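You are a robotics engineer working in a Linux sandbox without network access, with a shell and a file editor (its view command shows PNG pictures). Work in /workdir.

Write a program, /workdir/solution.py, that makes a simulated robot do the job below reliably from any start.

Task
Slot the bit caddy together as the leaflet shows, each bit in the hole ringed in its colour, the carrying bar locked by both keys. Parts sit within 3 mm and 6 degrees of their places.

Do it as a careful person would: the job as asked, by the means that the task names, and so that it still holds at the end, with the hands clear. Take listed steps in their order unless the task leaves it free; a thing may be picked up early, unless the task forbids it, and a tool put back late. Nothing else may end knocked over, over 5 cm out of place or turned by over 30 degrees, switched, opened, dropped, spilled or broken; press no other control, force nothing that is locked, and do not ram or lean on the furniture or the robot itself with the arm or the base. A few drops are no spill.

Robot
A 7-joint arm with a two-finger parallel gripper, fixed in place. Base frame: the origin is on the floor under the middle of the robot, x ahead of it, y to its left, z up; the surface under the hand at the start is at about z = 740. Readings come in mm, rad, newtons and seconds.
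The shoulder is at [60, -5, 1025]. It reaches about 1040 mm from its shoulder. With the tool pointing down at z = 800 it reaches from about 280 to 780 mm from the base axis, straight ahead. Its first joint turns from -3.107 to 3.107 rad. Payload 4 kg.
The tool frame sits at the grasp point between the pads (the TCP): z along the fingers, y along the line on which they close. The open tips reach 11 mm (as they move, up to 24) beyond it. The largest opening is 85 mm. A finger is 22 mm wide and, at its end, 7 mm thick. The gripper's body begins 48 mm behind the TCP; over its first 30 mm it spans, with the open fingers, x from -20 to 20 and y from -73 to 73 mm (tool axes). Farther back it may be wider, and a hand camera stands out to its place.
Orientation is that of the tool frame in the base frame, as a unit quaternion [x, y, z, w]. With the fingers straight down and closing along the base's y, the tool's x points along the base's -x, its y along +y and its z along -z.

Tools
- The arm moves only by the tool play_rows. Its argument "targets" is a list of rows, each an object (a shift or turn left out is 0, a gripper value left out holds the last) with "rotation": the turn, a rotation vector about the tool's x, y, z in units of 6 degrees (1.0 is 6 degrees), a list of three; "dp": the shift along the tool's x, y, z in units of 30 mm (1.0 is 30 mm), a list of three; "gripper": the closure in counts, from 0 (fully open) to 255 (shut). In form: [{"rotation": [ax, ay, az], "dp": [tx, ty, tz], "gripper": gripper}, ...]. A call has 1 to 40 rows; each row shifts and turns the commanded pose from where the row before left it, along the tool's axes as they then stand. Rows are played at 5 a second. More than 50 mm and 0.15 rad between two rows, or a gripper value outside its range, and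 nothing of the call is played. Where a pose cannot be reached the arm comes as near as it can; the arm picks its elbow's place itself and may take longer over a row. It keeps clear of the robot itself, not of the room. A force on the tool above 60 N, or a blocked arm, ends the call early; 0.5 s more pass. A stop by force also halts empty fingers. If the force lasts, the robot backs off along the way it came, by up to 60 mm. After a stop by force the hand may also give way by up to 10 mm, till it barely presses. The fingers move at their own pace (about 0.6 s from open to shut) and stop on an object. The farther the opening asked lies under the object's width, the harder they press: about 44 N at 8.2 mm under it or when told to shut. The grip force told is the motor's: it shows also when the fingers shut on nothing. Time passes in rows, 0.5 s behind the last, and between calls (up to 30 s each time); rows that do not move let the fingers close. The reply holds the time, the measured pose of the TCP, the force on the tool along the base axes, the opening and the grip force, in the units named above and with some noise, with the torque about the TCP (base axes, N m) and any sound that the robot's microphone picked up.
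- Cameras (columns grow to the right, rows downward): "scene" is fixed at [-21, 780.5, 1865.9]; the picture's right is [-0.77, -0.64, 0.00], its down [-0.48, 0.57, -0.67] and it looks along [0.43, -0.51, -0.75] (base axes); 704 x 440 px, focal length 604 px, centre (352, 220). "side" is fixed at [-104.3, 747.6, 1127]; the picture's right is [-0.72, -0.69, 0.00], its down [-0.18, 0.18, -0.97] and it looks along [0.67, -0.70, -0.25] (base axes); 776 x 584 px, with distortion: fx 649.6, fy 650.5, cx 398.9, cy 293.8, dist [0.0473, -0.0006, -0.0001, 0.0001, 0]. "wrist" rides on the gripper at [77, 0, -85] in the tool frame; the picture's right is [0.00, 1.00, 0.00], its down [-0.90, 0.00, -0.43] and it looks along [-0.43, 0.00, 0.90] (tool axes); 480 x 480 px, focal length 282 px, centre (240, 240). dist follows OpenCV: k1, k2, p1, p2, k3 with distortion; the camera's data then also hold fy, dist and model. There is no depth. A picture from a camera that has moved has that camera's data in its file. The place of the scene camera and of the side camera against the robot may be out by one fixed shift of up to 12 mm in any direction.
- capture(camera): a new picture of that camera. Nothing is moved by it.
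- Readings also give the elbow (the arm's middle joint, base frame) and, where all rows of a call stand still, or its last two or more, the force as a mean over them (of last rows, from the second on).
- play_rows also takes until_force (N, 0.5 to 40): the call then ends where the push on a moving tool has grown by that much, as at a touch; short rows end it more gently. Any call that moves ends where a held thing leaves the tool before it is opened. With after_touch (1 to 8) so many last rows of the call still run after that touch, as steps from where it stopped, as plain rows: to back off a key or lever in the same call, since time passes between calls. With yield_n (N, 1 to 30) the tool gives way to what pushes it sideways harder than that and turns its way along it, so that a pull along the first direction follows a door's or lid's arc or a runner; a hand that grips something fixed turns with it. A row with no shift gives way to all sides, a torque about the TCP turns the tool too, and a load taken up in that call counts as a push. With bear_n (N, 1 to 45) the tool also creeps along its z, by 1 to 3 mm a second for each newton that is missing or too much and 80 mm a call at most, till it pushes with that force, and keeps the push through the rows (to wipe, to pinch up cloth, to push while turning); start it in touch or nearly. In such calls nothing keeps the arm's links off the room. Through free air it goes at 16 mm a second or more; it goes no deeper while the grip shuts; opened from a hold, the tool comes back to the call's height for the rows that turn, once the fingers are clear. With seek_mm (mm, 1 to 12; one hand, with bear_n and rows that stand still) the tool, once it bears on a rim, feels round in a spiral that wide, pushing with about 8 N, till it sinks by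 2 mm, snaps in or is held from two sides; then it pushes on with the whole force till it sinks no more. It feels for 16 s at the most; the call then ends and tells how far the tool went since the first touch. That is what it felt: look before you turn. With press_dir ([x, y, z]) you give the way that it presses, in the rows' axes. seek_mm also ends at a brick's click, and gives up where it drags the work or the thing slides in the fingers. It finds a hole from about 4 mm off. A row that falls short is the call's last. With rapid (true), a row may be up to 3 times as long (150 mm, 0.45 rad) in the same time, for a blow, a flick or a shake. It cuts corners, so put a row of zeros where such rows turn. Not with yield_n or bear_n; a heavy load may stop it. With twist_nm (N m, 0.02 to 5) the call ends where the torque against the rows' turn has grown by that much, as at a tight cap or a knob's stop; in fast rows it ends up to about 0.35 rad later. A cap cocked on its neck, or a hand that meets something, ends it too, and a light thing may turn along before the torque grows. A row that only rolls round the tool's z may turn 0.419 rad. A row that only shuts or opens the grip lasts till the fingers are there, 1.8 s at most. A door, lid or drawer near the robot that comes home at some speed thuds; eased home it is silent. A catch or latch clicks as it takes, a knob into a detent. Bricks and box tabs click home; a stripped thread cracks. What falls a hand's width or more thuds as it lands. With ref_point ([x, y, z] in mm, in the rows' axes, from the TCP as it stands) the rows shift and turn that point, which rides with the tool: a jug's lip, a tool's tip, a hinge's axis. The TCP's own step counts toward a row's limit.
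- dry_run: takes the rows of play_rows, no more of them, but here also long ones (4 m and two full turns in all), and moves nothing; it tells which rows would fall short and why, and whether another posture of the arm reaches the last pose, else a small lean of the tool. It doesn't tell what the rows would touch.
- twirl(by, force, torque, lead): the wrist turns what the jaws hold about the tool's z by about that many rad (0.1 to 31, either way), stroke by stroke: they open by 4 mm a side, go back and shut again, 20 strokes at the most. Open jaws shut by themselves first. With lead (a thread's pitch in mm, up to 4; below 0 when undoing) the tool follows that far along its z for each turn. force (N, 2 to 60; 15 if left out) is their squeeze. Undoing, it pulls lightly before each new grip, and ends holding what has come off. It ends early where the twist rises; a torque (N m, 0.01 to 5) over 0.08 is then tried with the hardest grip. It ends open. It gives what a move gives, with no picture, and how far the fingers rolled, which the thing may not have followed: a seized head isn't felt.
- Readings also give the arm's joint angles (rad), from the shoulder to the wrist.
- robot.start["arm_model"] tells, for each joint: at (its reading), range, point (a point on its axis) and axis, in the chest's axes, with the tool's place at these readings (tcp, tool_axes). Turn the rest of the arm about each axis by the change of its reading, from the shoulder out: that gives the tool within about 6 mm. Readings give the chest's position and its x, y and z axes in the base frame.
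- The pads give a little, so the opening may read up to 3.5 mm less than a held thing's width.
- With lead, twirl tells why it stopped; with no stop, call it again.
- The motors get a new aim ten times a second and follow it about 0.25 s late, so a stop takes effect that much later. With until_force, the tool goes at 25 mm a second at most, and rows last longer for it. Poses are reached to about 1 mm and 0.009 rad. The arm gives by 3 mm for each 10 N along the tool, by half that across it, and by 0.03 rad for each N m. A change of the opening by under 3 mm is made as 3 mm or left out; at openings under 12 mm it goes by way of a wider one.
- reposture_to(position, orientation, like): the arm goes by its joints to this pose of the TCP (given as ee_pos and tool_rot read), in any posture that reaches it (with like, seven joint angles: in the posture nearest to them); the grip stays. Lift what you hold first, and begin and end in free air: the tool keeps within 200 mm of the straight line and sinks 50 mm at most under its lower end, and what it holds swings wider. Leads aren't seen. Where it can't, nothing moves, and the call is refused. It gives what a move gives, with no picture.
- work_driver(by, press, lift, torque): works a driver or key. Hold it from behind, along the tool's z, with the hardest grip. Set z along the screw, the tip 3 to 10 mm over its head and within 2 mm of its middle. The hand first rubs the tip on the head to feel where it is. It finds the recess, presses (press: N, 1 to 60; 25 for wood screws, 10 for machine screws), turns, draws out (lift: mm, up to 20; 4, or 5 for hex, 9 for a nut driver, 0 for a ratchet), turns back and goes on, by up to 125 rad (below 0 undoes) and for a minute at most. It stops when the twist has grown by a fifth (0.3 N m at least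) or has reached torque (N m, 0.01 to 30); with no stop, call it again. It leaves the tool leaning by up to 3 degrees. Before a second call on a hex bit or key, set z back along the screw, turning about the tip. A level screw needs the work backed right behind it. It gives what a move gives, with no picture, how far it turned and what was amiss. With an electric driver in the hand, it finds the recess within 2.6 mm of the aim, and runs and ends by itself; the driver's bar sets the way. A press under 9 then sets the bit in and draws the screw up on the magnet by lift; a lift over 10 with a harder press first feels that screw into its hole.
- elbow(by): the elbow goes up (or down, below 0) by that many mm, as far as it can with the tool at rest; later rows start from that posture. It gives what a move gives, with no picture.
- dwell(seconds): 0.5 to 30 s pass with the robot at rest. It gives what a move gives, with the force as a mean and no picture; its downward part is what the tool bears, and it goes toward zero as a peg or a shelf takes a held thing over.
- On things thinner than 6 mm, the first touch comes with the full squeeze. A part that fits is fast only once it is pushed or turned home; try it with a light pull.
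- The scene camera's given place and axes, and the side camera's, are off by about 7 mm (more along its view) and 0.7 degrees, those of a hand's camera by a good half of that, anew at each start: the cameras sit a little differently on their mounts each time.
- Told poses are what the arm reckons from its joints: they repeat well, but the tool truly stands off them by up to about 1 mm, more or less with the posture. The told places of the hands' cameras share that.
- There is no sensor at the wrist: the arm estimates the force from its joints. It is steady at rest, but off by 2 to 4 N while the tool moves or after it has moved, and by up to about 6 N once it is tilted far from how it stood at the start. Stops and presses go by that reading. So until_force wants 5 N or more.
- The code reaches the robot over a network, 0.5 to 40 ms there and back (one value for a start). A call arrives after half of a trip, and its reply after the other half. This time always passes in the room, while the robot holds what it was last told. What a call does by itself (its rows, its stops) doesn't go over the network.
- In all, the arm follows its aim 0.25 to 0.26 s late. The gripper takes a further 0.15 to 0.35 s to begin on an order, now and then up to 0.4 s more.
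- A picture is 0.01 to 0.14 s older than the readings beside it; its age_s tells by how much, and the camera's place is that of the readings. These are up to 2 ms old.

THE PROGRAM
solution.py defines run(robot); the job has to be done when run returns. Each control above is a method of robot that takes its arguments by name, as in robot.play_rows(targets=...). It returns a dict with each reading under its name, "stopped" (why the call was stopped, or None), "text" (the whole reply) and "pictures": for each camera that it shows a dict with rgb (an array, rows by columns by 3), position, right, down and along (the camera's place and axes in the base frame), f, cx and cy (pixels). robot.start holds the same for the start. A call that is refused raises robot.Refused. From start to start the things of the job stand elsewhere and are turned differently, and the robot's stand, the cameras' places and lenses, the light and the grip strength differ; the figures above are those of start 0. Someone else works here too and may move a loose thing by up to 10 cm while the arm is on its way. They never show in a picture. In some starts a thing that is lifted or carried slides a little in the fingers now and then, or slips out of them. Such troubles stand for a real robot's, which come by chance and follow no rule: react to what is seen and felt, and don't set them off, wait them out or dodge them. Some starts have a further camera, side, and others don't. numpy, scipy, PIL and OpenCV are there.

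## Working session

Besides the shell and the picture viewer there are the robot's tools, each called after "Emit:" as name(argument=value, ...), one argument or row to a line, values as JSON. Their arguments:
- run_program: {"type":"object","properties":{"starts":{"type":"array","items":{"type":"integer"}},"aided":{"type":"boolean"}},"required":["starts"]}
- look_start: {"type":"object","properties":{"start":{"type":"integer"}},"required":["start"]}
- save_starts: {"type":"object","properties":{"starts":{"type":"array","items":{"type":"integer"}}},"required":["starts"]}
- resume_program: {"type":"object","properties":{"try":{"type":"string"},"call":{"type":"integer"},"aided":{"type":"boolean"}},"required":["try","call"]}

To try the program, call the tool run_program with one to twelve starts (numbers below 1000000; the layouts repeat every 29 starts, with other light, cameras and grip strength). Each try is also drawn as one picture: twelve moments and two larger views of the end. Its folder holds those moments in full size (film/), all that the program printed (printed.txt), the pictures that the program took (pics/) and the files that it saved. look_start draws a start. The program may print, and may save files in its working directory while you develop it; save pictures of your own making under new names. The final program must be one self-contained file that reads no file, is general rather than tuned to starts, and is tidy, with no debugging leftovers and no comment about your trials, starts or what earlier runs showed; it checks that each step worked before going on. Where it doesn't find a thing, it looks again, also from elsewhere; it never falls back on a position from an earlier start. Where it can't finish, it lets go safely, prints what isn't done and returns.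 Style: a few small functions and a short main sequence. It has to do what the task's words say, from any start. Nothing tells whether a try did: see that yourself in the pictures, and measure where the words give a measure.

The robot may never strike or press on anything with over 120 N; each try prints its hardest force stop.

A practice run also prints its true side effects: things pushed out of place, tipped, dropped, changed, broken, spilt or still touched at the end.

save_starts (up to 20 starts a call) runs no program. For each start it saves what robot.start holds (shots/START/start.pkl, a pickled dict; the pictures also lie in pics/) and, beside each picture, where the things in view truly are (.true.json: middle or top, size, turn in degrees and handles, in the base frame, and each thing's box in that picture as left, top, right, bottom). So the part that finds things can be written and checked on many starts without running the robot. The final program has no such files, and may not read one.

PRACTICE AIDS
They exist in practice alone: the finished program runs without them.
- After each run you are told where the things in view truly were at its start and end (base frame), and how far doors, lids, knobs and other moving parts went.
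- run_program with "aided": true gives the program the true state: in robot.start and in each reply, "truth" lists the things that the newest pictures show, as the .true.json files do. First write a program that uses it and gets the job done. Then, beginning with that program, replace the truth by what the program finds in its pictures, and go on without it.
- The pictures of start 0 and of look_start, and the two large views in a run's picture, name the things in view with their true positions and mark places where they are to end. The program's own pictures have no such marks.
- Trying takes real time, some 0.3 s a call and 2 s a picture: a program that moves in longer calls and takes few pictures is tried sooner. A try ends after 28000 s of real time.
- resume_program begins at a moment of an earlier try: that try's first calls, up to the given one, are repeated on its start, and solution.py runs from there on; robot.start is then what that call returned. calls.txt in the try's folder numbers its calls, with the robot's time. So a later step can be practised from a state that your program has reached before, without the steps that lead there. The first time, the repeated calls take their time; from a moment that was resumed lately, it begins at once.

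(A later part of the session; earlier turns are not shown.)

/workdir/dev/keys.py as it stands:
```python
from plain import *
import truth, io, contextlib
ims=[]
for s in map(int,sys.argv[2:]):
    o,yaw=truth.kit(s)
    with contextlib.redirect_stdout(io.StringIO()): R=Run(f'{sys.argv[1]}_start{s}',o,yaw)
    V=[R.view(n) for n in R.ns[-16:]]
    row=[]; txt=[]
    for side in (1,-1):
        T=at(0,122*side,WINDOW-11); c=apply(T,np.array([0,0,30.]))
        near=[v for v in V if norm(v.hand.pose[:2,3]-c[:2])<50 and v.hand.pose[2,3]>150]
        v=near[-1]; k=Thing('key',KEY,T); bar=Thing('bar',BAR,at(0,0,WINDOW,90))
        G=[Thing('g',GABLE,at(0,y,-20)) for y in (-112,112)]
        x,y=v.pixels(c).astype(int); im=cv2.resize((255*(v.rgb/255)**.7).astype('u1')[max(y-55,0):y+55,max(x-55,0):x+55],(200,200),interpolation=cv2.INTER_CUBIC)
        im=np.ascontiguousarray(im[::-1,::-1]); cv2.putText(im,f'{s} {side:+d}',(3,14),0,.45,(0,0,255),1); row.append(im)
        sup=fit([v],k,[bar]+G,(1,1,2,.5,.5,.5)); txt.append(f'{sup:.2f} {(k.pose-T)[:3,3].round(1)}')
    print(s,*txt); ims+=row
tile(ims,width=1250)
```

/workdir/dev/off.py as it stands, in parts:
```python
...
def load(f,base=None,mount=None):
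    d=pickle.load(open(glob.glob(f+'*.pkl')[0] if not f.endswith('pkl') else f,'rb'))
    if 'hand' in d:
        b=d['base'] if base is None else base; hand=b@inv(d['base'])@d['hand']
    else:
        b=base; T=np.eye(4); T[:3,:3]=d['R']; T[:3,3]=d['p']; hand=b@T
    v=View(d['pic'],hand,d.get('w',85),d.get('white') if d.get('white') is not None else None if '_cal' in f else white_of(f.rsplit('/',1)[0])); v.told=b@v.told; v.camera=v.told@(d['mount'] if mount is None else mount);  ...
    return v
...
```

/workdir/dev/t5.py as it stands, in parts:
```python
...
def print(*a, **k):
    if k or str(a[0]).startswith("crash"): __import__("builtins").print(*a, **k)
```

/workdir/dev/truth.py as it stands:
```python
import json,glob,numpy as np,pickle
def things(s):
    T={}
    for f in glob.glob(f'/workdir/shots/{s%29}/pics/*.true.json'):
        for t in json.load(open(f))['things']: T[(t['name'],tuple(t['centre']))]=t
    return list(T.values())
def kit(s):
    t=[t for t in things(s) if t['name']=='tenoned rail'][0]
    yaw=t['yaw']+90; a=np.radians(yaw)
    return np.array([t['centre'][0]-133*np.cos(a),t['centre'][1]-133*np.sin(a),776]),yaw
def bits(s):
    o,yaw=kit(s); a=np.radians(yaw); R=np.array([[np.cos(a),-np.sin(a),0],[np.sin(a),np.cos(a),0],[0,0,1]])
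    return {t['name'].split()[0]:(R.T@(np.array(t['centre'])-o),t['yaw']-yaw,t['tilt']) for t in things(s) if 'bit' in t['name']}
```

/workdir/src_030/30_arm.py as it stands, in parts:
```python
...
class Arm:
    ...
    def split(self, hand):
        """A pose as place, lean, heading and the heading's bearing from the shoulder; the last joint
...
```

Emit:
run_program(
  starts=[530,531,532,533,534,535,536,537,538,539],
)

```text
start 530: the program ran to its end; ended at 1116 s after 604 calls; force stops 0; side effects: none; picture: runs/030_start530/film.png
truly, at the start (base frame, mm): gable end middle [495.0, 410.0, 826.0], turned 0.0 degrees; long side rail middle [620.0, 295.0, 772.0], turned -90.0 degrees; gable end middle [495.0, 355.0, 826.0], turned 0.0 degrees; long side rail middle [680.0, 295.0, 772.0], turned -90.0 degrees; tenoned rail middle [683.0, -15.0, 782.0], turned -90.0 degrees; cross divider middle [495.0, 300.0, 772.0], turned 0.0 degrees; cross divider middle [495.0, 247.0, 772.0], turned 0.0 degrees; cross divider middle [495.0, 194.0, 772.0], turned 0.0 degrees; white boring bit middle [615.0, -294.0, 795.0], turned -90.0 degrees; yellow boring bit middle [545.0, -356.0, 795.0], turned -90.0 degrees; orange boring bit middle [615.0, -418.0, 795.0], turned -90.0 degrees; red boring bit middle [545.0, -232.0, 795.0], turned -90.0 degrees; green boring bit middle [464.0, -434.0, 760.0], turned -105.0 degrees; blue boring bit middle [676.0, -214.0, 761.0], turned -44.0 degrees; purple boring bit middle [545.0, -294.0, 795.0], turned -90.0 degrees; black boring bit middle [615.0, -356.0, 795.0], turned -90.0 degrees
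truly, at the end (base frame, mm): gable end middle [551.0, 97.0, 830.0], turned 0.0 degrees; long side rail middle [607.0, -14.0, 796.0], turned 90.0 degrees; gable end middle [551.0, -127.0, 830.0], turned 0.0 degrees; long side rail middle [495.0, -15.0, 796.0], turned 90.0 degrees; tenoned rail middle [551.0, -15.0, 786.0], turned -90.0 degrees; cross divider middle [551.0, -71.0, 796.0], turned 0.0 degrees; cross divider middle [551.0, -15.0, 796.0], turned 0.0 degrees; cross divider middle [550.0, 41.0, 796.0], turned 0.0 degrees; white boring bit middle [523.0, 69.0, 799.0], turned -150.0 degrees; yellow boring bit middle [522.0, 13.0, 799.0], turned -60.0 degrees; orange boring bit middle [522.0, -42.0, 799.0], turned -30.0 degrees; red boring bit middle [523.0, -99.0, 799.0], turned 0.0 degrees; green boring bit middle [579.0, 69.0, 799.0], turned -84.0 degrees; blue boring bit middle [579.0, 13.0, 799.0], turned -23.0 degrees; purple boring bit middle [579.0, -43.0, 799.0], turned -30.0 degrees; black boring bit middle [579.0, -99.0, 799.0], turned 0.0 degrees
The caddy is complete.

start 531: the program ran to its end; ended at 1329 s after 694 calls; force stops 0; side effects: none; picture: runs/030_start531/film.png
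truly, at the start (base frame, mm): gable end middle [545.0, 410.0, 826.0], turned 0.0 degrees; long side rail middle [670.0, 295.0, 772.0], turned -90.0 degrees; gable end middle [545.0, 355.0, 826.0], turned 0.0 degrees; long side rail middle [730.0, 295.0, 772.0], turned -90.0 degrees; tenoned rail middle [733.0, -15.0, 782.0], turned -90.0 degrees; cross divider middle [545.0, 300.0, 772.0], turned 0.0 degrees; cross divider middle [545.0, 247.0, 772.0], turned 0.0 degrees; cross divider middle [545.0, 194.0, 772.0], turned 0.0 degrees; white boring bit middle [665.0, -294.0, 795.0], turned -90.0 degrees; yellow boring bit middle [595.0, -356.0, 795.0], turned -90.0 degrees; orange boring bit middle [665.0, -418.0, 795.0], turned -90.0 degrees; red boring bit middle [595.0, -232.0, 795.0], turned -90.0 degrees; green boring bit middle [595.0, -418.0, 795.0], turned -90.0 degrees; blue boring bit middle [712.0, -249.0, 761.0], turned -166.0 degrees; purple boring bit middle [550.0, -307.0, 762.0], turned 176.0 degrees; black boring bit middle [711.0, -356.0, 764.0], turned 0.0 degrees
truly, at the end (base frame, mm): gable end middle [600.0, 97.0, 830.0], turned 0.0 degrees; long side rail middle [544.0, -15.0, 796.0], turned 90.0 degrees; gable end middle [600.0, -127.0, 830.0], turned 0.0 degrees; long side rail middle [656.0, -15.0, 796.0], turned 90.0 degrees; tenoned rail middle [600.0, -15.0, 786.0], turned -90.0 degrees; cross divider middle [600.0, 41.0, 796.0], turned 0.0 degrees; cross divider middle [600.0, -71.0, 796.0], turned 0.0 degrees; cross divider middle [601.0, -14.0, 796.0], turned 0.0 degrees; white boring bit middle [573.0, 69.0, 799.0], turned -165.0 degrees; yellow boring bit middle [573.0, 13.0, 799.0], turned -60.0 degrees; orange boring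 bit middle [573.0, -43.0, 799.0], turned -105.0 degrees; red boring bit middle [573.0, -99.0, 799.0], turned 0.0 degrees; green boring bit middle [629.0, 69.0, 799.0], turned -105.0 degrees; blue boring bit middle [628.0, 13.0, 799.0], turned 38.0 degrees; purple boring bit middle [628.0, -43.0, 799.0], turned -138.0 degrees; black boring bit middle [629.0, -99.0, 799.0], turned 113.0 degrees
The caddy is complete.

start 532: the program ran to its end; ended at 1026 s after 580 calls; force stops 0; side effects: none; picture: runs/030_start532/film.png
truly, at the start (base frame, mm): gable end middle [495.0, 460.0, 826.0], turned 0.0 degrees; long side rail middle [620.0, 345.0, 772.0], turned -90.0 degrees; gable end middle [495.0, 405.0, 826.0], turned 0.0 degrees; long side rail middle [680.0, 345.0, 772.0], turned -90.0 degrees; tenoned rail middle [683.0, 35.0, 782.0], turned -90.0 degrees; cross divider middle [495.0, 350.0, 772.0], turned 0.0 degrees; cross divider middle [495.0, 297.0, 772.0], turned 0.0 degrees; cross divider middle [495.0, 244.0, 772.0], turned 0.0 degrees; white boring bit middle [615.0, -244.0, 795.0], turned -90.0 degrees; yellow boring bit middle [545.0, -306.0, 795.0], turned -90.0 degrees; orange boring bit middle [615.0, -368.0, 795.0], turned -90.0 degrees; red boring bit middle [545.0, -182.0, 795.0], turned -90.0 degrees; green boring bit middle [474.0, -409.0, 760.0], turned -82.0 degrees; blue boring bit middle [710.0, -213.0, 783.0], turned -27.0 degrees; purple boring bit middle [545.0, -244.0, 795.0], turned -90.0 degrees; black boring bit middle [615.0, -306.0, 795.0], turned -90.0 degrees
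truly, at the end (base frame, mm): gable end middle [551.0, 147.0, 830.0], turned 0.0 degrees; long side rail middle [607.0, 35.0, 796.0], turned -90.0 degrees; gable end middle [551.0, -77.0, 830.0], turned 0.0 degrees; long side rail middle [495.0, 35.0, 796.0], turned -90.0 degrees; tenoned rail middle [551.0, 35.0, 786.0], turned -90.0 degrees; cross divider middle [551.0, 35.0, 796.0], turned 0.0 degrees; cross divider middle [551.0, 92.0, 796.0], turned 0.0 degrees; cross divider middle [551.0, -21.0, 796.0], turned 0.0 degrees; white boring bit middle [523.0, 119.0, 799.0], turned -165.0 degrees; yellow boring bit middle [523.0, 63.0, 799.0], turned -75.0 degrees; orange boring bit middle [523.0, 7.0, 799.0], turned -45.0 degrees; red boring bit middle [522.0, -48.0, 799.0], turned -12.0 degrees; green boring bit middle [579.0, 119.0, 799.0], turned 27.0 degrees; blue boring bit middle [579.0, 63.0, 799.0], turned -27.0 degrees; purple boring bit middle [579.0, 7.0, 799.0], turned -83.0 degrees; black boring bit middle [578.0, -49.0, 799.0], turned -15.0 degrees
The caddy is complete.

start 533: the program ran to its end; ended at 1245 s after 672 calls; force stops 0; side effects: none; picture: runs/030_start533/film.png
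truly, at the start (base frame, mm): gable end middle [495.0, 410.0, 826.0], turned 0.0 degrees; long side rail middle [620.0, 295.0, 772.0], turned -90.0 degrees; gable end middle [495.0, 355.0, 826.0], turned 0.0 degrees; long side rail middle [680.0, 295.0, 772.0], turned -90.0 degrees; tenoned rail middle [683.0, -15.0, 782.0], turned -90.0 degrees; cross divider middle [495.0, 300.0, 772.0], turned 0.0 degrees; cross divider middle [495.0, 247.0, 772.0], turned 0.0 degrees; cross divider middle [495.0, 194.0, 772.0], turned 0.0 degrees; white boring bit middle [615.0, -294.0, 795.0], turned -90.0 degrees; yellow boring bit middle [545.0, -356.0, 795.0], turned -90.0 degrees; orange boring bit middle [615.0, -418.0, 795.0], turned -90.0 degrees; red boring bit middle [545.0, -232.0, 795.0], turned -90.0 degrees; green boring bit middle [568.0, -461.0, 760.0], turned 81.0 degrees; blue boring bit middle [615.0, -232.0, 795.0], turned -90.0 degrees; purple boring bit middle [488.0, -257.0, 762.0], turned 21.0 degrees; black boring bit middle [615.0, -356.0, 795.0], turned -90.0 degrees
truly, at the end (base frame, mm): gable end middle [551.0, 98.0, 830.0], turned 0.0 degrees; long side rail middle [494.0, -14.0, 796.0], turned 90.0 degrees; gable end middle [550.0, -126.0, 830.0], turned 0.0 degrees; long side rail middle [606.0, -14.0, 796.0], turned 90.0 degrees; tenoned rail middle [550.0, -14.0, 786.0], turned -90.0 degrees; cross divider middle [550.0, 42.0, 796.0], turned 0.0 degrees; cross divider middle [550.0, -70.0, 796.0], turned 0.0 degrees; cross divider middle [550.0, -14.0, 796.0], turned 0.0 degrees; white boring bit middle [523.0, 70.0, 799.0], turned -165.0 degrees; yellow boring bit middle [523.0, 13.0, 799.0], turned -45.0 degrees; orange boring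 bit middle [522.0, -42.0, 799.0], turned -120.0 degrees; red boring bit middle [523.0, -99.0, 799.0], turned 0.0 degrees; green boring bit middle [579.0, 69.0, 799.0], turned 50.0 degrees; blue boring bit middle [579.0, 14.0, 799.0], turned -60.0 degrees; purple boring bit middle [579.0, -42.0, 799.0], turned 136.0 degrees; black boring bit middle [579.0, -98.0, 799.0], turned 15.0 degrees
Trying again: the arm was stopped on its way (stopped in row 18: the held thing left the tool; the commanded pose is now the measured one).
The caddy is complete.

start 534: the program ran to its end; ended at 1299 s after 689 calls; force stops 0; side effects: none; picture: runs/030_start534/film.png
truly, at the start (base frame, mm): gable end middle [711.0, 10.0, 826.0], turned -45.0 degrees; long side rail middle [718.0, -159.0, 772.0], turned -135.0 degrees; gable end middle [672.0, -28.0, 826.0], turned -45.0 degrees; long side rail middle [760.0, -202.0, 772.0], turned -135.0 degrees; tenoned rail middle [543.0, -423.0, 782.0], turned -135.0 degrees; cross divider middle [633.0, -67.0, 772.0], turned -45.0 degrees; cross divider middle [595.0, -105.0, 772.0], turned -45.0 degrees; cross divider middle [558.0, -142.0, 772.0], turned -45.0 degrees; white boring bit middle [298.0, -572.0, 795.0], turned -135.0 degrees; yellow boring bit middle [204.0, -566.0, 795.0], turned -135.0 degrees; orange boring bit middle [210.0, -660.0, 795.0], turned -135.0 degrees; red boring bit middle [292.0, -479.0, 795.0], turned -135.0 degrees; green boring bit middle [148.0, -667.0, 760.0], turned -146.0 degrees; blue boring bit middle [406.0, -547.0, 761.0], turned 145.0 degrees; purple boring bit middle [248.0, -523.0, 795.0], turned -135.0 degrees; black boring bit middle [294.0, -805.0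, 752.0], turned -139.0 degrees
truly, at the end (base frame, mm): gable end middle [529.0, -250.0, 830.0], turned -45.0 degrees; long side rail middle [410.0, -289.0, 796.0], turned -135.0 degrees; gable end middle [371.0, -408.0, 830.0], turned -45.0 degrees; long side rail middle [490.0, -368.0, 796.0], turned -135.0 degrees; tenoned rail middle [450.0, -329.0, 786.0], turned -135.0 degrees; cross divider middle [450.0, -329.0, 796.0], turned -45.0 degrees; cross divider middle [410.0, -368.0, 796.0], turned -45.0 degrees; cross divider middle [490.0, -289.0, 796.0], turned -45.0 degrees; white boring bit middle [489.0, -250.0, 799.0], turned 148.0 degrees; yellow boring bit middle [450.0, -290.0, 799.0], turned -90.0 degrees; orange boring bit middle [410.0, -329.0, 799.0], turned -101.0 degrees; red boring bit middle [370.0, -369.0, 799.0], turned -31.0 degrees; green boring bit middle [529.0, -289.0, 799.0], turned 13.0 degrees; blue boring bit middle [489.0, -329.0, 799.0], turned 4.0 degrees; purple boring bit middle [450.0, -369.0, 799.0], turned -135.0 degrees; black boring bit middle [410.0, -408.0, 799.0], turned -45.0 degrees
The caddy is complete.

start 535: the program ran to its end; ended at 1688 s after 843 calls; force stops 0; side effects: none; picture: runs/030_start535/film.png
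truly, at the start (base frame, mm): gable end middle [545.0, 360.0, 826.0], turned 0.0 degrees; long side rail middle [670.0, 245.0, 772.0], turned -90.0 degrees; gable end middle [545.0, 305.0, 826.0], turned 0.0 degrees; long side rail middle [730.0, 245.0, 772.0], turned -90.0 degrees; tenoned rail middle [733.0, -65.0, 782.0], turned -90.0 degrees; cross divider middle [545.0, 250.0, 772.0], turned 0.0 degrees; cross divider middle [545.0, 197.0, 772.0], turned 0.0 degrees; cross divider middle [545.0, 144.0, 772.0], turned 0.0 degrees; white boring bit middle [665.0, -344.0, 795.0], turned -90.0 degrees; yellow boring bit middle [595.0, -406.0, 795.0], turned -90.0 degrees; orange boring bit middle [665.0, -468.0, 795.0], turned -90.0 degrees; red boring bit middle [595.0, -282.0, 795.0], turned -90.0 degrees; green boring bit middle [561.0, -438.0, 773.0], turned -127.0 degrees; blue boring bit middle [699.0, -257.0, 761.0], turned 156.0 degrees; purple boring bit middle [595.0, -344.0, 795.0], turned -90.0 degrees; black boring bit middle [754.0, -430.0, 757.0], turned 31.0 degrees
truly, at the end (base frame, mm): gable end middle [601.0, -177.0, 830.0], turned 0.0 degrees; long side rail middle [545.0, -64.0, 796.0], turned 90.0 degrees; gable end middle [601.0, 47.0, 830.0], turned 0.0 degrees; long side rail middle [657.0, -64.0, 796.0], turned 90.0 degrees; tenoned rail middle [601.0, -65.0, 786.0], turned -90.0 degrees; cross divider middle [601.0, -9.0, 796.0], turned 0.0 degrees; cross divider middle [601.0, -121.0, 796.0], turned 0.0 degrees; cross divider middle [601.0, -65.0, 796.0], turned 0.0 degrees; white boring bit middle [573.0, 19.0, 799.0], turned 81.0 degrees; yellow boring bit middle [573.0, -37.0, 799.0], turned -34.0 degrees; orange boring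 bit middle [573.0, -93.0, 799.0], turned -75.0 degrees; red boring bit middle [572.0, -149.0, 799.0], turned 58.0 degrees; green boring bit middle [629.0, 19.0, 799.0], turned -72.0 degrees; blue boring bit middle [630.0, -38.0, 800.0], turned -56.0 degrees; purple boring bit middle [629.0, -93.0, 799.0], turned -60.0 degrees; black boring bit middle [629.0, -148.0, 799.0], turned 57.0 degrees
Trying again: the arm was stopped on its way (stopped in row 6: the held thing left the tool; the commanded pose is now the measured one).
Trying again: the gable has slid in the fingers.
Trying again: the arm was stopped on its way (stopped in row 9: the held thing left the tool; the commanded pose is now the measured one).
The caddy is complete.

start 536: the program ran to its end; ended at 1411 s after 759 calls; force stops 0; side effects: none; picture: runs/030_start536/film.png
truly, at the start (base frame, mm): gable end middle [495.0, 460.0, 826.0], turned 0.0 degrees; long side rail middle [620.0, 345.0, 772.0], turned -90.0 degrees; gable end middle [495.0, 405.0, 826.0], turned 0.0 degrees; long side rail middle [680.0, 345.0, 772.0], turned -90.0 degrees; tenoned rail middle [683.0, 35.0, 782.0], turned -90.0 degrees; cross divider middle [495.0, 350.0, 772.0], turned 0.0 degrees; cross divider middle [495.0, 297.0, 772.0], turned 0.0 degrees; cross divider middle [495.0, 244.0, 772.0], turned 0.0 degrees; white boring bit middle [615.0, -244.0, 795.0], turned -90.0 degrees; yellow boring bit middle [545.0, -306.0, 795.0], turned -90.0 degrees; orange boring bit middle [615.0, -368.0, 795.0], turned -90.0 degrees; red boring bit middle [545.0, -182.0, 795.0], turned -90.0 degrees; green boring bit middle [486.0, -356.0, 760.0], turned 164.0 degrees; blue boring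 bit middle [671.0, -163.0, 761.0], turned -29.0 degrees; purple boring bit middle [545.0, -244.0, 795.0], turned -90.0 degrees; black boring bit middle [664.0, -310.0, 764.0], turned 161.0 degrees
truly, at the end (base frame, mm): gable end middle [550.0, -76.0, 830.0], turned 0.0 degrees; long side rail middle [494.0, 36.0, 796.0], turned -90.0 degrees; gable end middle [550.0, 148.0, 830.0], turned 0.0 degrees; long side rail middle [606.0, 36.0, 796.0], turned -90.0 degrees; tenoned rail middle [550.0, 36.0, 786.0], turned -90.0 degrees; cross divider middle [550.0, 92.0, 796.0], turned 0.0 degrees; cross divider middle [550.0, 36.0, 796.0], turned 0.0 degrees; cross divider middle [550.0, -20.0, 796.0], turned 0.0 degrees; white boring bit middle [523.0, 120.0, 799.0], turned -119.0 degrees; yellow boring bit middle [522.0, 64.0, 799.0], turned -60.0 degrees; orange boring bit middle [523.0, 8.0, 799.0], turned -45.0 degrees; red boring bit middle [523.0, -48.0, 799.0], turned 0.0 degrees; green boring bit middle [578.0, 120.0, 799.0], turned -109.0 degrees; blue boring bit middle [579.0, 64.0, 799.0], turned 173.0 degrees; purple boring bit middle [579.0, 7.0, 799.0], turned -45.0 degrees; black boring bit middle [578.0, -48.0, 799.0], turned 50.0 degrees
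Trying again: the arm was stopped on its way (stopped in row 4: the held thing left the tool; the commanded pose is now the measured one).
Trying again: the gable slipped.
Trying again: the white does not go in.
The caddy is complete.

start 537: the program ran to its end; ended at 1253 s after 644 calls; force stops 0; side effects: none; picture: runs/030_start537/film.png
truly, at the start (base frame, mm): gable end middle [545.0, 410.0, 826.0], turned 0.0 degrees; long side rail middle [670.0, 295.0, 772.0], turned -90.0 degrees; gable end middle [545.0, 355.0, 826.0], turned 0.0 degrees; long side rail middle [730.0, 295.0, 772.0], turned -90.0 degrees; tenoned rail middle [733.0, -15.0, 782.0], turned -90.0 degrees; cross divider middle [545.0, 300.0, 772.0], turned 0.0 degrees; cross divider middle [545.0, 247.0, 772.0], turned 0.0 degrees; cross divider middle [545.0, 194.0, 772.0], turned 0.0 degrees; white boring bit middle [665.0, -294.0, 795.0], turned -90.0 degrees; yellow boring bit middle [595.0, -356.0, 795.0], turned -90.0 degrees; orange boring bit middle [665.0, -418.0, 795.0], turned -90.0 degrees; red boring bit middle [595.0, -232.0, 795.0], turned -89.0 degrees; green boring bit middle [512.0, -418.0, 760.0], turned 38.0 degrees; blue boring bit middle [720.0, -217.0, 761.0], turned 40.0 degrees; purple boring bit middle [573.0, -269.0, 779.0], turned 55.0 degrees; black boring bit middle [665.0, -356.0, 795.0], turned -90.0 degrees
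truly, at the end (base frame, mm): gable end middle [600.0, 97.0, 830.0], turned 0.0 degrees; long side rail middle [656.0, -15.0, 796.0], turned 90.0 degrees; gable end middle [601.0, -127.0, 830.0], turned 0.0 degrees; long side rail middle [544.0, -15.0, 796.0], turned 90.0 degrees; tenoned rail middle [600.0, -15.0, 786.0], turned -90.0 degrees; cross divider middle [601.0, -15.0, 796.0], turned 0.0 degrees; cross divider middle [600.0, 41.0, 796.0], turned 0.0 degrees; cross divider middle [601.0, -71.0, 796.0], turned 0.0 degrees; white boring bit middle [573.0, 69.0, 799.0], turned -150.0 degrees; yellow boring bit middle [573.0, 13.0, 799.0], turned -60.0 degrees; orange boring bit middle [572.0, -43.0, 799.0], turned -105.0 degrees; red boring bit middle [573.0, -99.0, 799.0], turned 0.0 degrees; green boring bit middle [629.0, 69.0, 799.0], turned 28.0 degrees; blue boring bit middle [629.0, 13.0, 799.0], turned -1.0 degrees; purple boring bit middle [629.0, -43.0, 799.0], turned 56.0 degrees; black boring bit middle [629.0, -99.0, 799.0], turned 9.0 degrees
The caddy is complete.

start 538: the program ran to its end; ended at 1308 s after 696 calls; force stops 0; side effects: none; picture: runs/030_start538/film.png
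truly, at the start (base frame, mm): gable end middle [495.0, 460.0, 826.0], turned 0.0 degrees; long side rail middle [620.0, 345.0, 772.0], turned -90.0 degrees; gable end middle [495.0, 405.0, 826.0], turned 0.0 degrees; long side rail middle [680.0, 345.0, 772.0], turned -90.0 degrees; tenoned rail middle [683.0, 35.0, 782.0], turned -90.0 degrees; cross divider middle [495.0, 350.0, 772.0], turned 0.0 degrees; cross divider middle [495.0, 297.0, 772.0], turned 0.0 degrees; cross divider middle [495.0, 244.0, 772.0], turned 0.0 degrees; white boring bit middle [615.0, -244.0, 795.0], turned -90.0 degrees; yellow boring bit middle [545.0, -306.0, 795.0], turned -90.0 degrees; orange boring bit middle [615.0, -368.0, 795.0], turned -90.0 degrees; red boring bit middle [545.0, -182.0, 795.0], turned -90.0 degrees; green boring bit middle [546.0, -408.0, 760.0], turned 77.0 degrees; blue boring bit middle [691.0, -182.0, 759.0], turned -90.0 degrees; purple boring bit middle [545.0, -244.0, 795.0], turned -90.0 degrees; black boring bit middle [707.0, -373.0, 757.0], turned -69.0 degrees
truly, at the end (base frame, mm): gable end middle [551.0, 147.0, 830.0], turned 0.0 degrees; long side rail middle [494.0, 35.0, 796.0], turned -90.0 degrees; gable end middle [550.0, -77.0, 830.0], turned 0.0 degrees; long side rail middle [606.0, 35.0, 796.0], turned -90.0 degrees; tenoned rail middle [550.0, 35.0, 786.0], turned -90.0 degrees; cross divider middle [550.0, 91.0, 796.0], turned 0.0 degrees; cross divider middle [550.0, 35.0, 796.0], turned 0.0 degrees; cross divider middle [550.0, -21.0, 796.0], turned 0.0 degrees; white boring bit middle [523.0, 119.0, 799.0], turned -150.0 degrees; yellow boring bit middle [523.0, 63.0, 799.0], turned -76.0 degrees; orange boring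 bit middle [523.0, 7.0, 799.0], turned -60.0 degrees; red boring bit middle [523.0, -49.0, 799.0], turned 0.0 degrees; green boring bit middle [579.0, 118.0, 799.0], turned 55.0 degrees; blue boring bit middle [579.0, 63.0, 799.0], turned 0.0 degrees; purple boring bit middle [579.0, 7.0, 799.0], turned -75.0 degrees; black boring bit middle [579.0, -49.0, 799.0], turned 42.0 degrees
The caddy is complete.

start 539: the program ran to its end; ended at 1492 s after 758 calls; force stops 0; side effects: none; picture: runs/030_start539/film.png
truly, at the start (base frame, mm): gable end middle [131.0, 569.0, 826.0], turned 45.0 degrees; long side rail middle [301.0, 576.0, 772.0], turned -45.0 degrees; gable end middle [170.0, 530.0, 826.0], turned 45.0 degrees; long side rail middle [343.0, 619.0, 772.0], turned -45.0 degrees; tenoned rail middle [564.0, 402.0, 782.0], turned -45.0 degrees; cross divider middle [209.0, 491.0, 772.0], turned 45.0 degrees; cross divider middle [246.0, 454.0, 772.0], turned 45.0 degrees; cross divider middle [284.0, 416.0, 772.0], turned 45.0 degrees; white boring bit middle [713.0, 156.0, 795.0], turned -45.0 degrees; yellow boring bit middle [708.0, 63.0, 795.0], turned -45.0 degrees; orange boring bit middle [801.0, 69.0, 795.0], turned -45.0 degrees; red boring bit middle [620.0, 151.0, 795.0], turned -45.0 degrees; green boring bit middle [765.0, -29.0, 758.0], turned -122.0 degrees; blue boring bit middle [733.0, 229.0, 761.0], turned 62.0 degrees; purple boring bit middle [656.0, 68.0, 762.0], turned -130.0 degrees; black boring bit middle [824.0, 174.0, 757.0], turned 12.0 degrees
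truly, at the end (base frame, mm): gable end middle [392.0, 387.0, 830.0], turned 45.0 degrees; long side rail middle [431.0, 269.0, 796.0], turned 135.0 degrees; gable end middle [550.0, 229.0, 830.0], turned 45.0 degrees; long side rail middle [510.0, 348.0, 796.0], turned 135.0 degrees; tenoned rail middle [471.0, 308.0, 786.0], turned -45.0 degrees; cross divider middle [510.0, 269.0, 796.0], turned 45.0 degrees; cross divider middle [431.0, 348.0, 796.0], turned 45.0 degrees; cross divider middle [471.0, 308.0, 796.0], turned 45.0 degrees; white boring bit middle [392.0, 347.0, 799.0], turned -120.0 degrees; yellow boring bit middle [431.0, 308.0, 799.0], turned 0.0 degrees; orange boring bit middle [471.0, 269.0, 799.0], turned -30.0 degrees; red boring bit middle [511.0, 229.0, 799.0], turned 58.0 degrees; green boring bit middle [432.0, 387.0, 799.0], turned 109.0 degrees; blue boring bit middle [471.0, 347.0, 799.0], turned 57.0 degrees; purple boring bit middle [510.0, 308.0, 799.0], turned -74.0 degrees; black boring bit middle [550.0, 269.0, 799.0], turned -34.0 degrees
The caddy is complete.
```

```bash
cd /workdir; cd dev; python keys.py 030 530 531 532 533 534 535 536 537 538 539
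```

```text
530 0.98 [ 1.8  0.1 -0.8] 0.94 [ 0.3 -0.2 -1. ]
531 0.97 [ 0.1  0.2 -0.9] 0.97 [ 0.9 -0.1 -1.2]
532 0.98 [ 0.8  0.8 -1.1] 0.97 [ 2.1  0.2 -0.3]
533 0.94 [ 1.8  0.  -0.9] 0.91 [ 1.   0.5 -0.3]
534 0.97 [-0.1 -0.4 -0.5] 0.90 [ 1.9 -0.1 -0.4]
535 0.95 [ 0.3  0.2 -0.7] 0.92 [ 1.7  0.4 -0.9]
536 0.91 [-1.1  0.1 -1.5] 0.86 [-0.4  0.7 -0.5]
537 0.95 [-0.5 -0.7 -0.3] 0.89 [0.4 0.3 0. ]
538 0.95 [-0.1 -1.2  0. ] 0.97 [ 1.  -1.  -1.2]
539 0.91 [ 0.2 -0.7  0.5] 0.97 [ 1.3 -0.4 -0.9]
```

View /tmp/a.png

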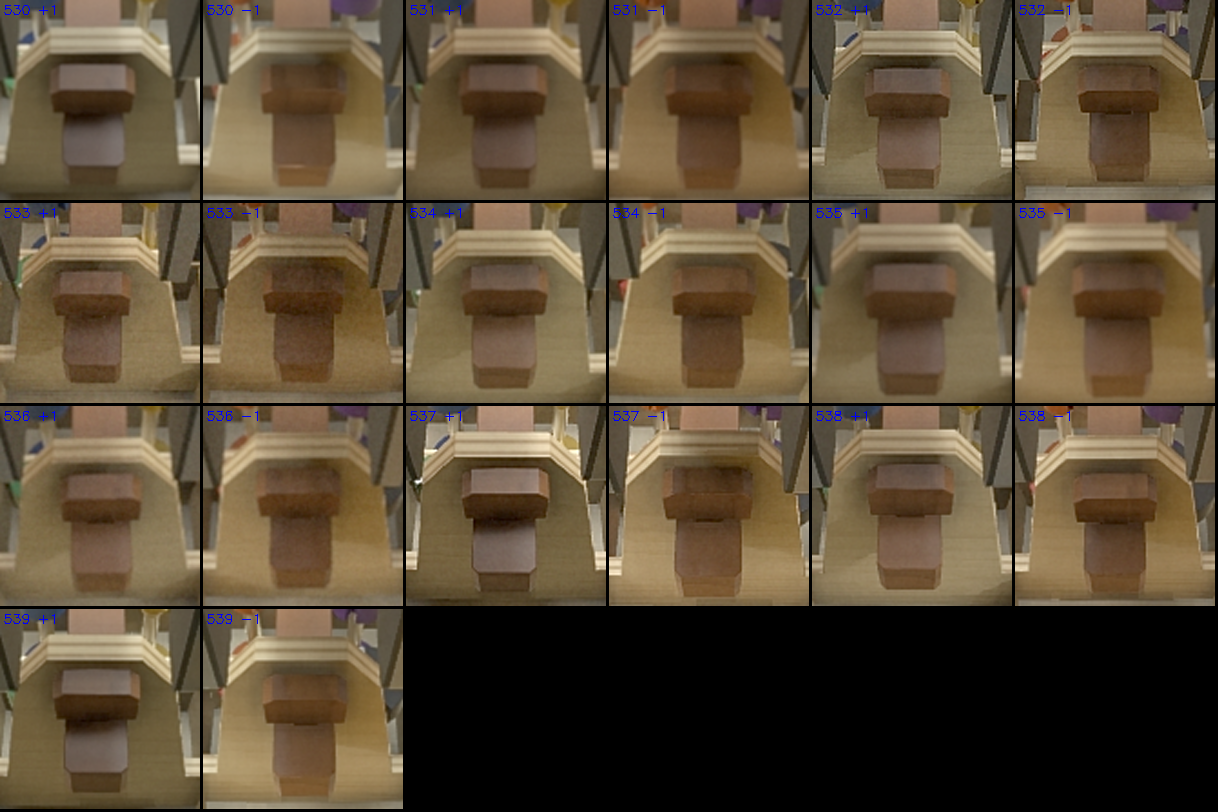

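View /workdir/runs/030_start535/film.png

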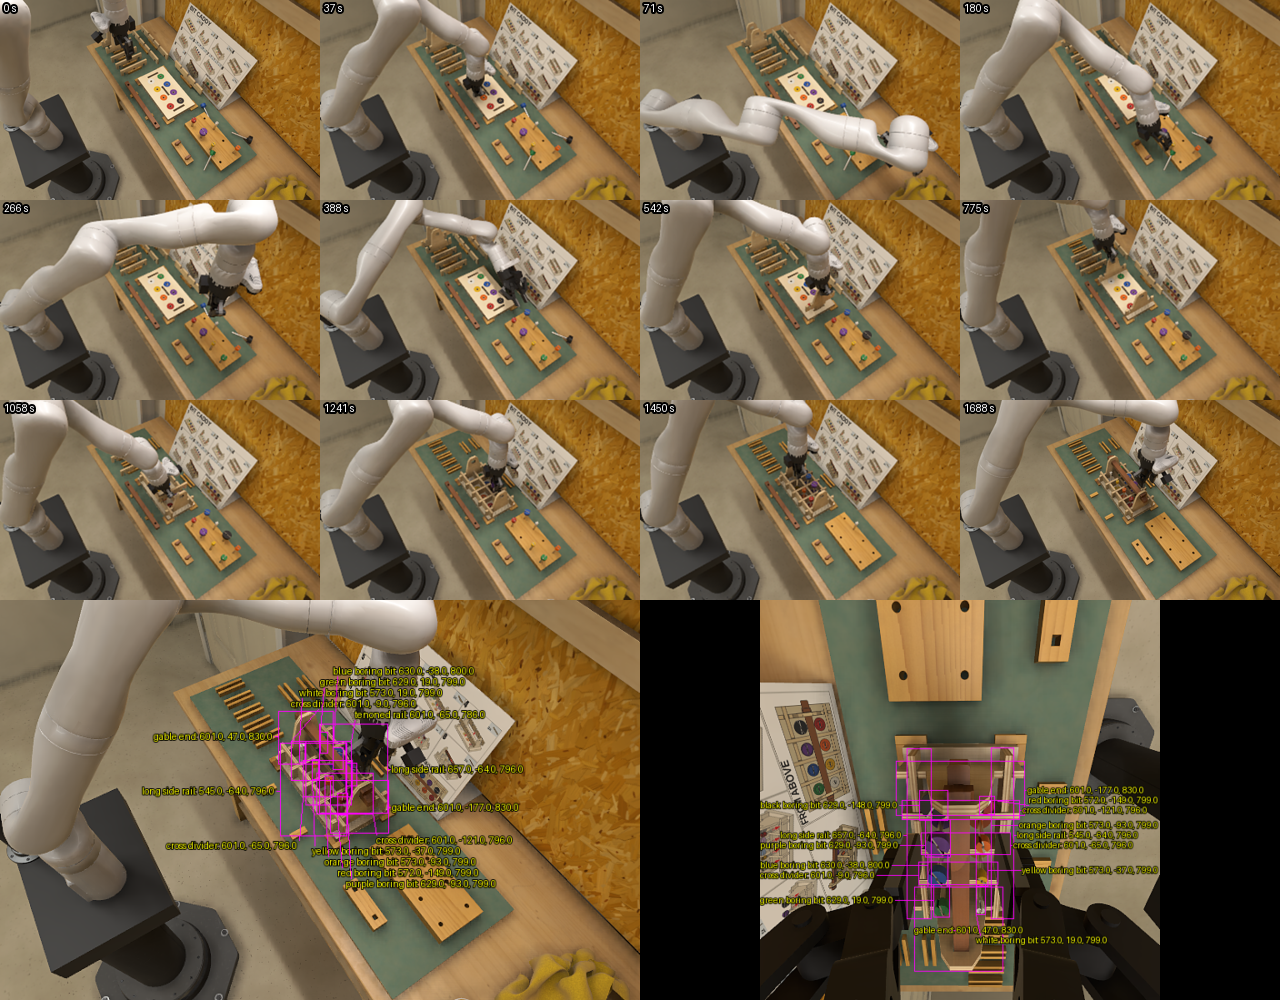

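```bash
cd /workdir/dev; cat > drops.py <<'E'
# shows the picture before and the pictures after each fresh look-around (4 plumb views) of a run
import sys,glob,json,numpy as np,cv2
rows=[]
for a in sys.argv[1:]:
    d='/workdir/runs/'+a
    F=sorted(glob.glob(d+'/pics/*_wrist.json'),key=lambda f:int(f.split('/')[-1].split('_')[0]))[19:]
    J=[json.load(open(f)) for f in F]; plumb=[j['along'][2]<-.998 and 1040<j['position'][2]<1054 for j in J]
    i=1
    while i<len(F)-4:
        if all(plumb[i:i+4]) and not plumb[i-1]:
            ims=[]
            for k in (i-2,i-1,i+2):
                im=cv2.resize(cv2.imread(F[k][:-5]+'.png'),(220,220),interpolation=cv2.INTER_AREA); cv2.putText(im,a[-3:]+' '+F[k].split('/')[-1][:4],(4,16),0,.5,(255,255,0),1); ims.append(im)
            rows.append(np.hstack(ims)); i+=4
        i+=1
if len(rows)%2: rows.append(0*rows[0])
cv2.imwrite('/tmp/a.png',np.vstack([np.hstack(rows[i:i+2]) for i in range(0,len(rows),2)])); print(len(rows))
E
python drops.py 030_start533 030_start535 030_start536
```

```text
16
```

View /tmp/a.png

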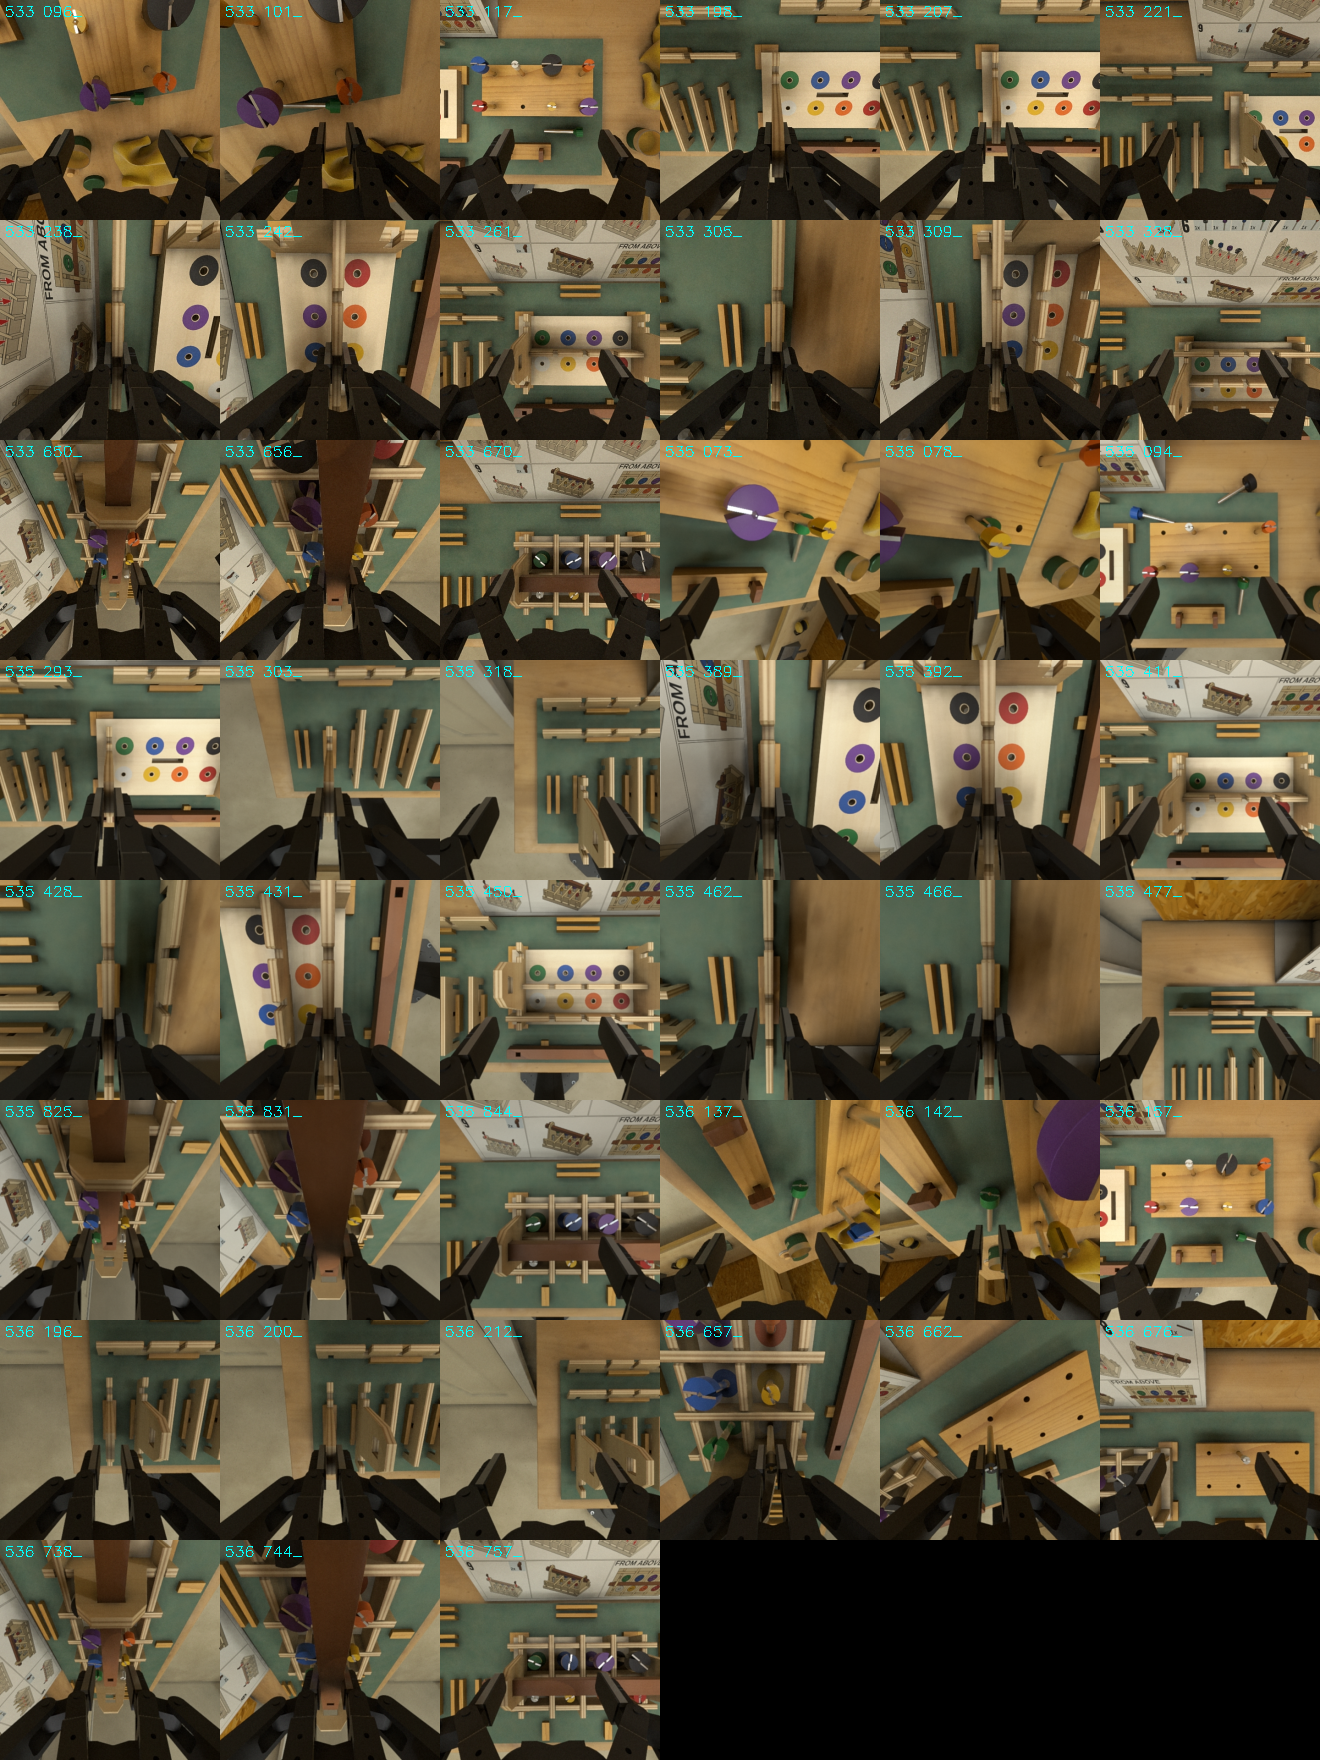

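```bash
cd /workdir; cmp solution.py solution_030.py && echo same
```

```text
same
```

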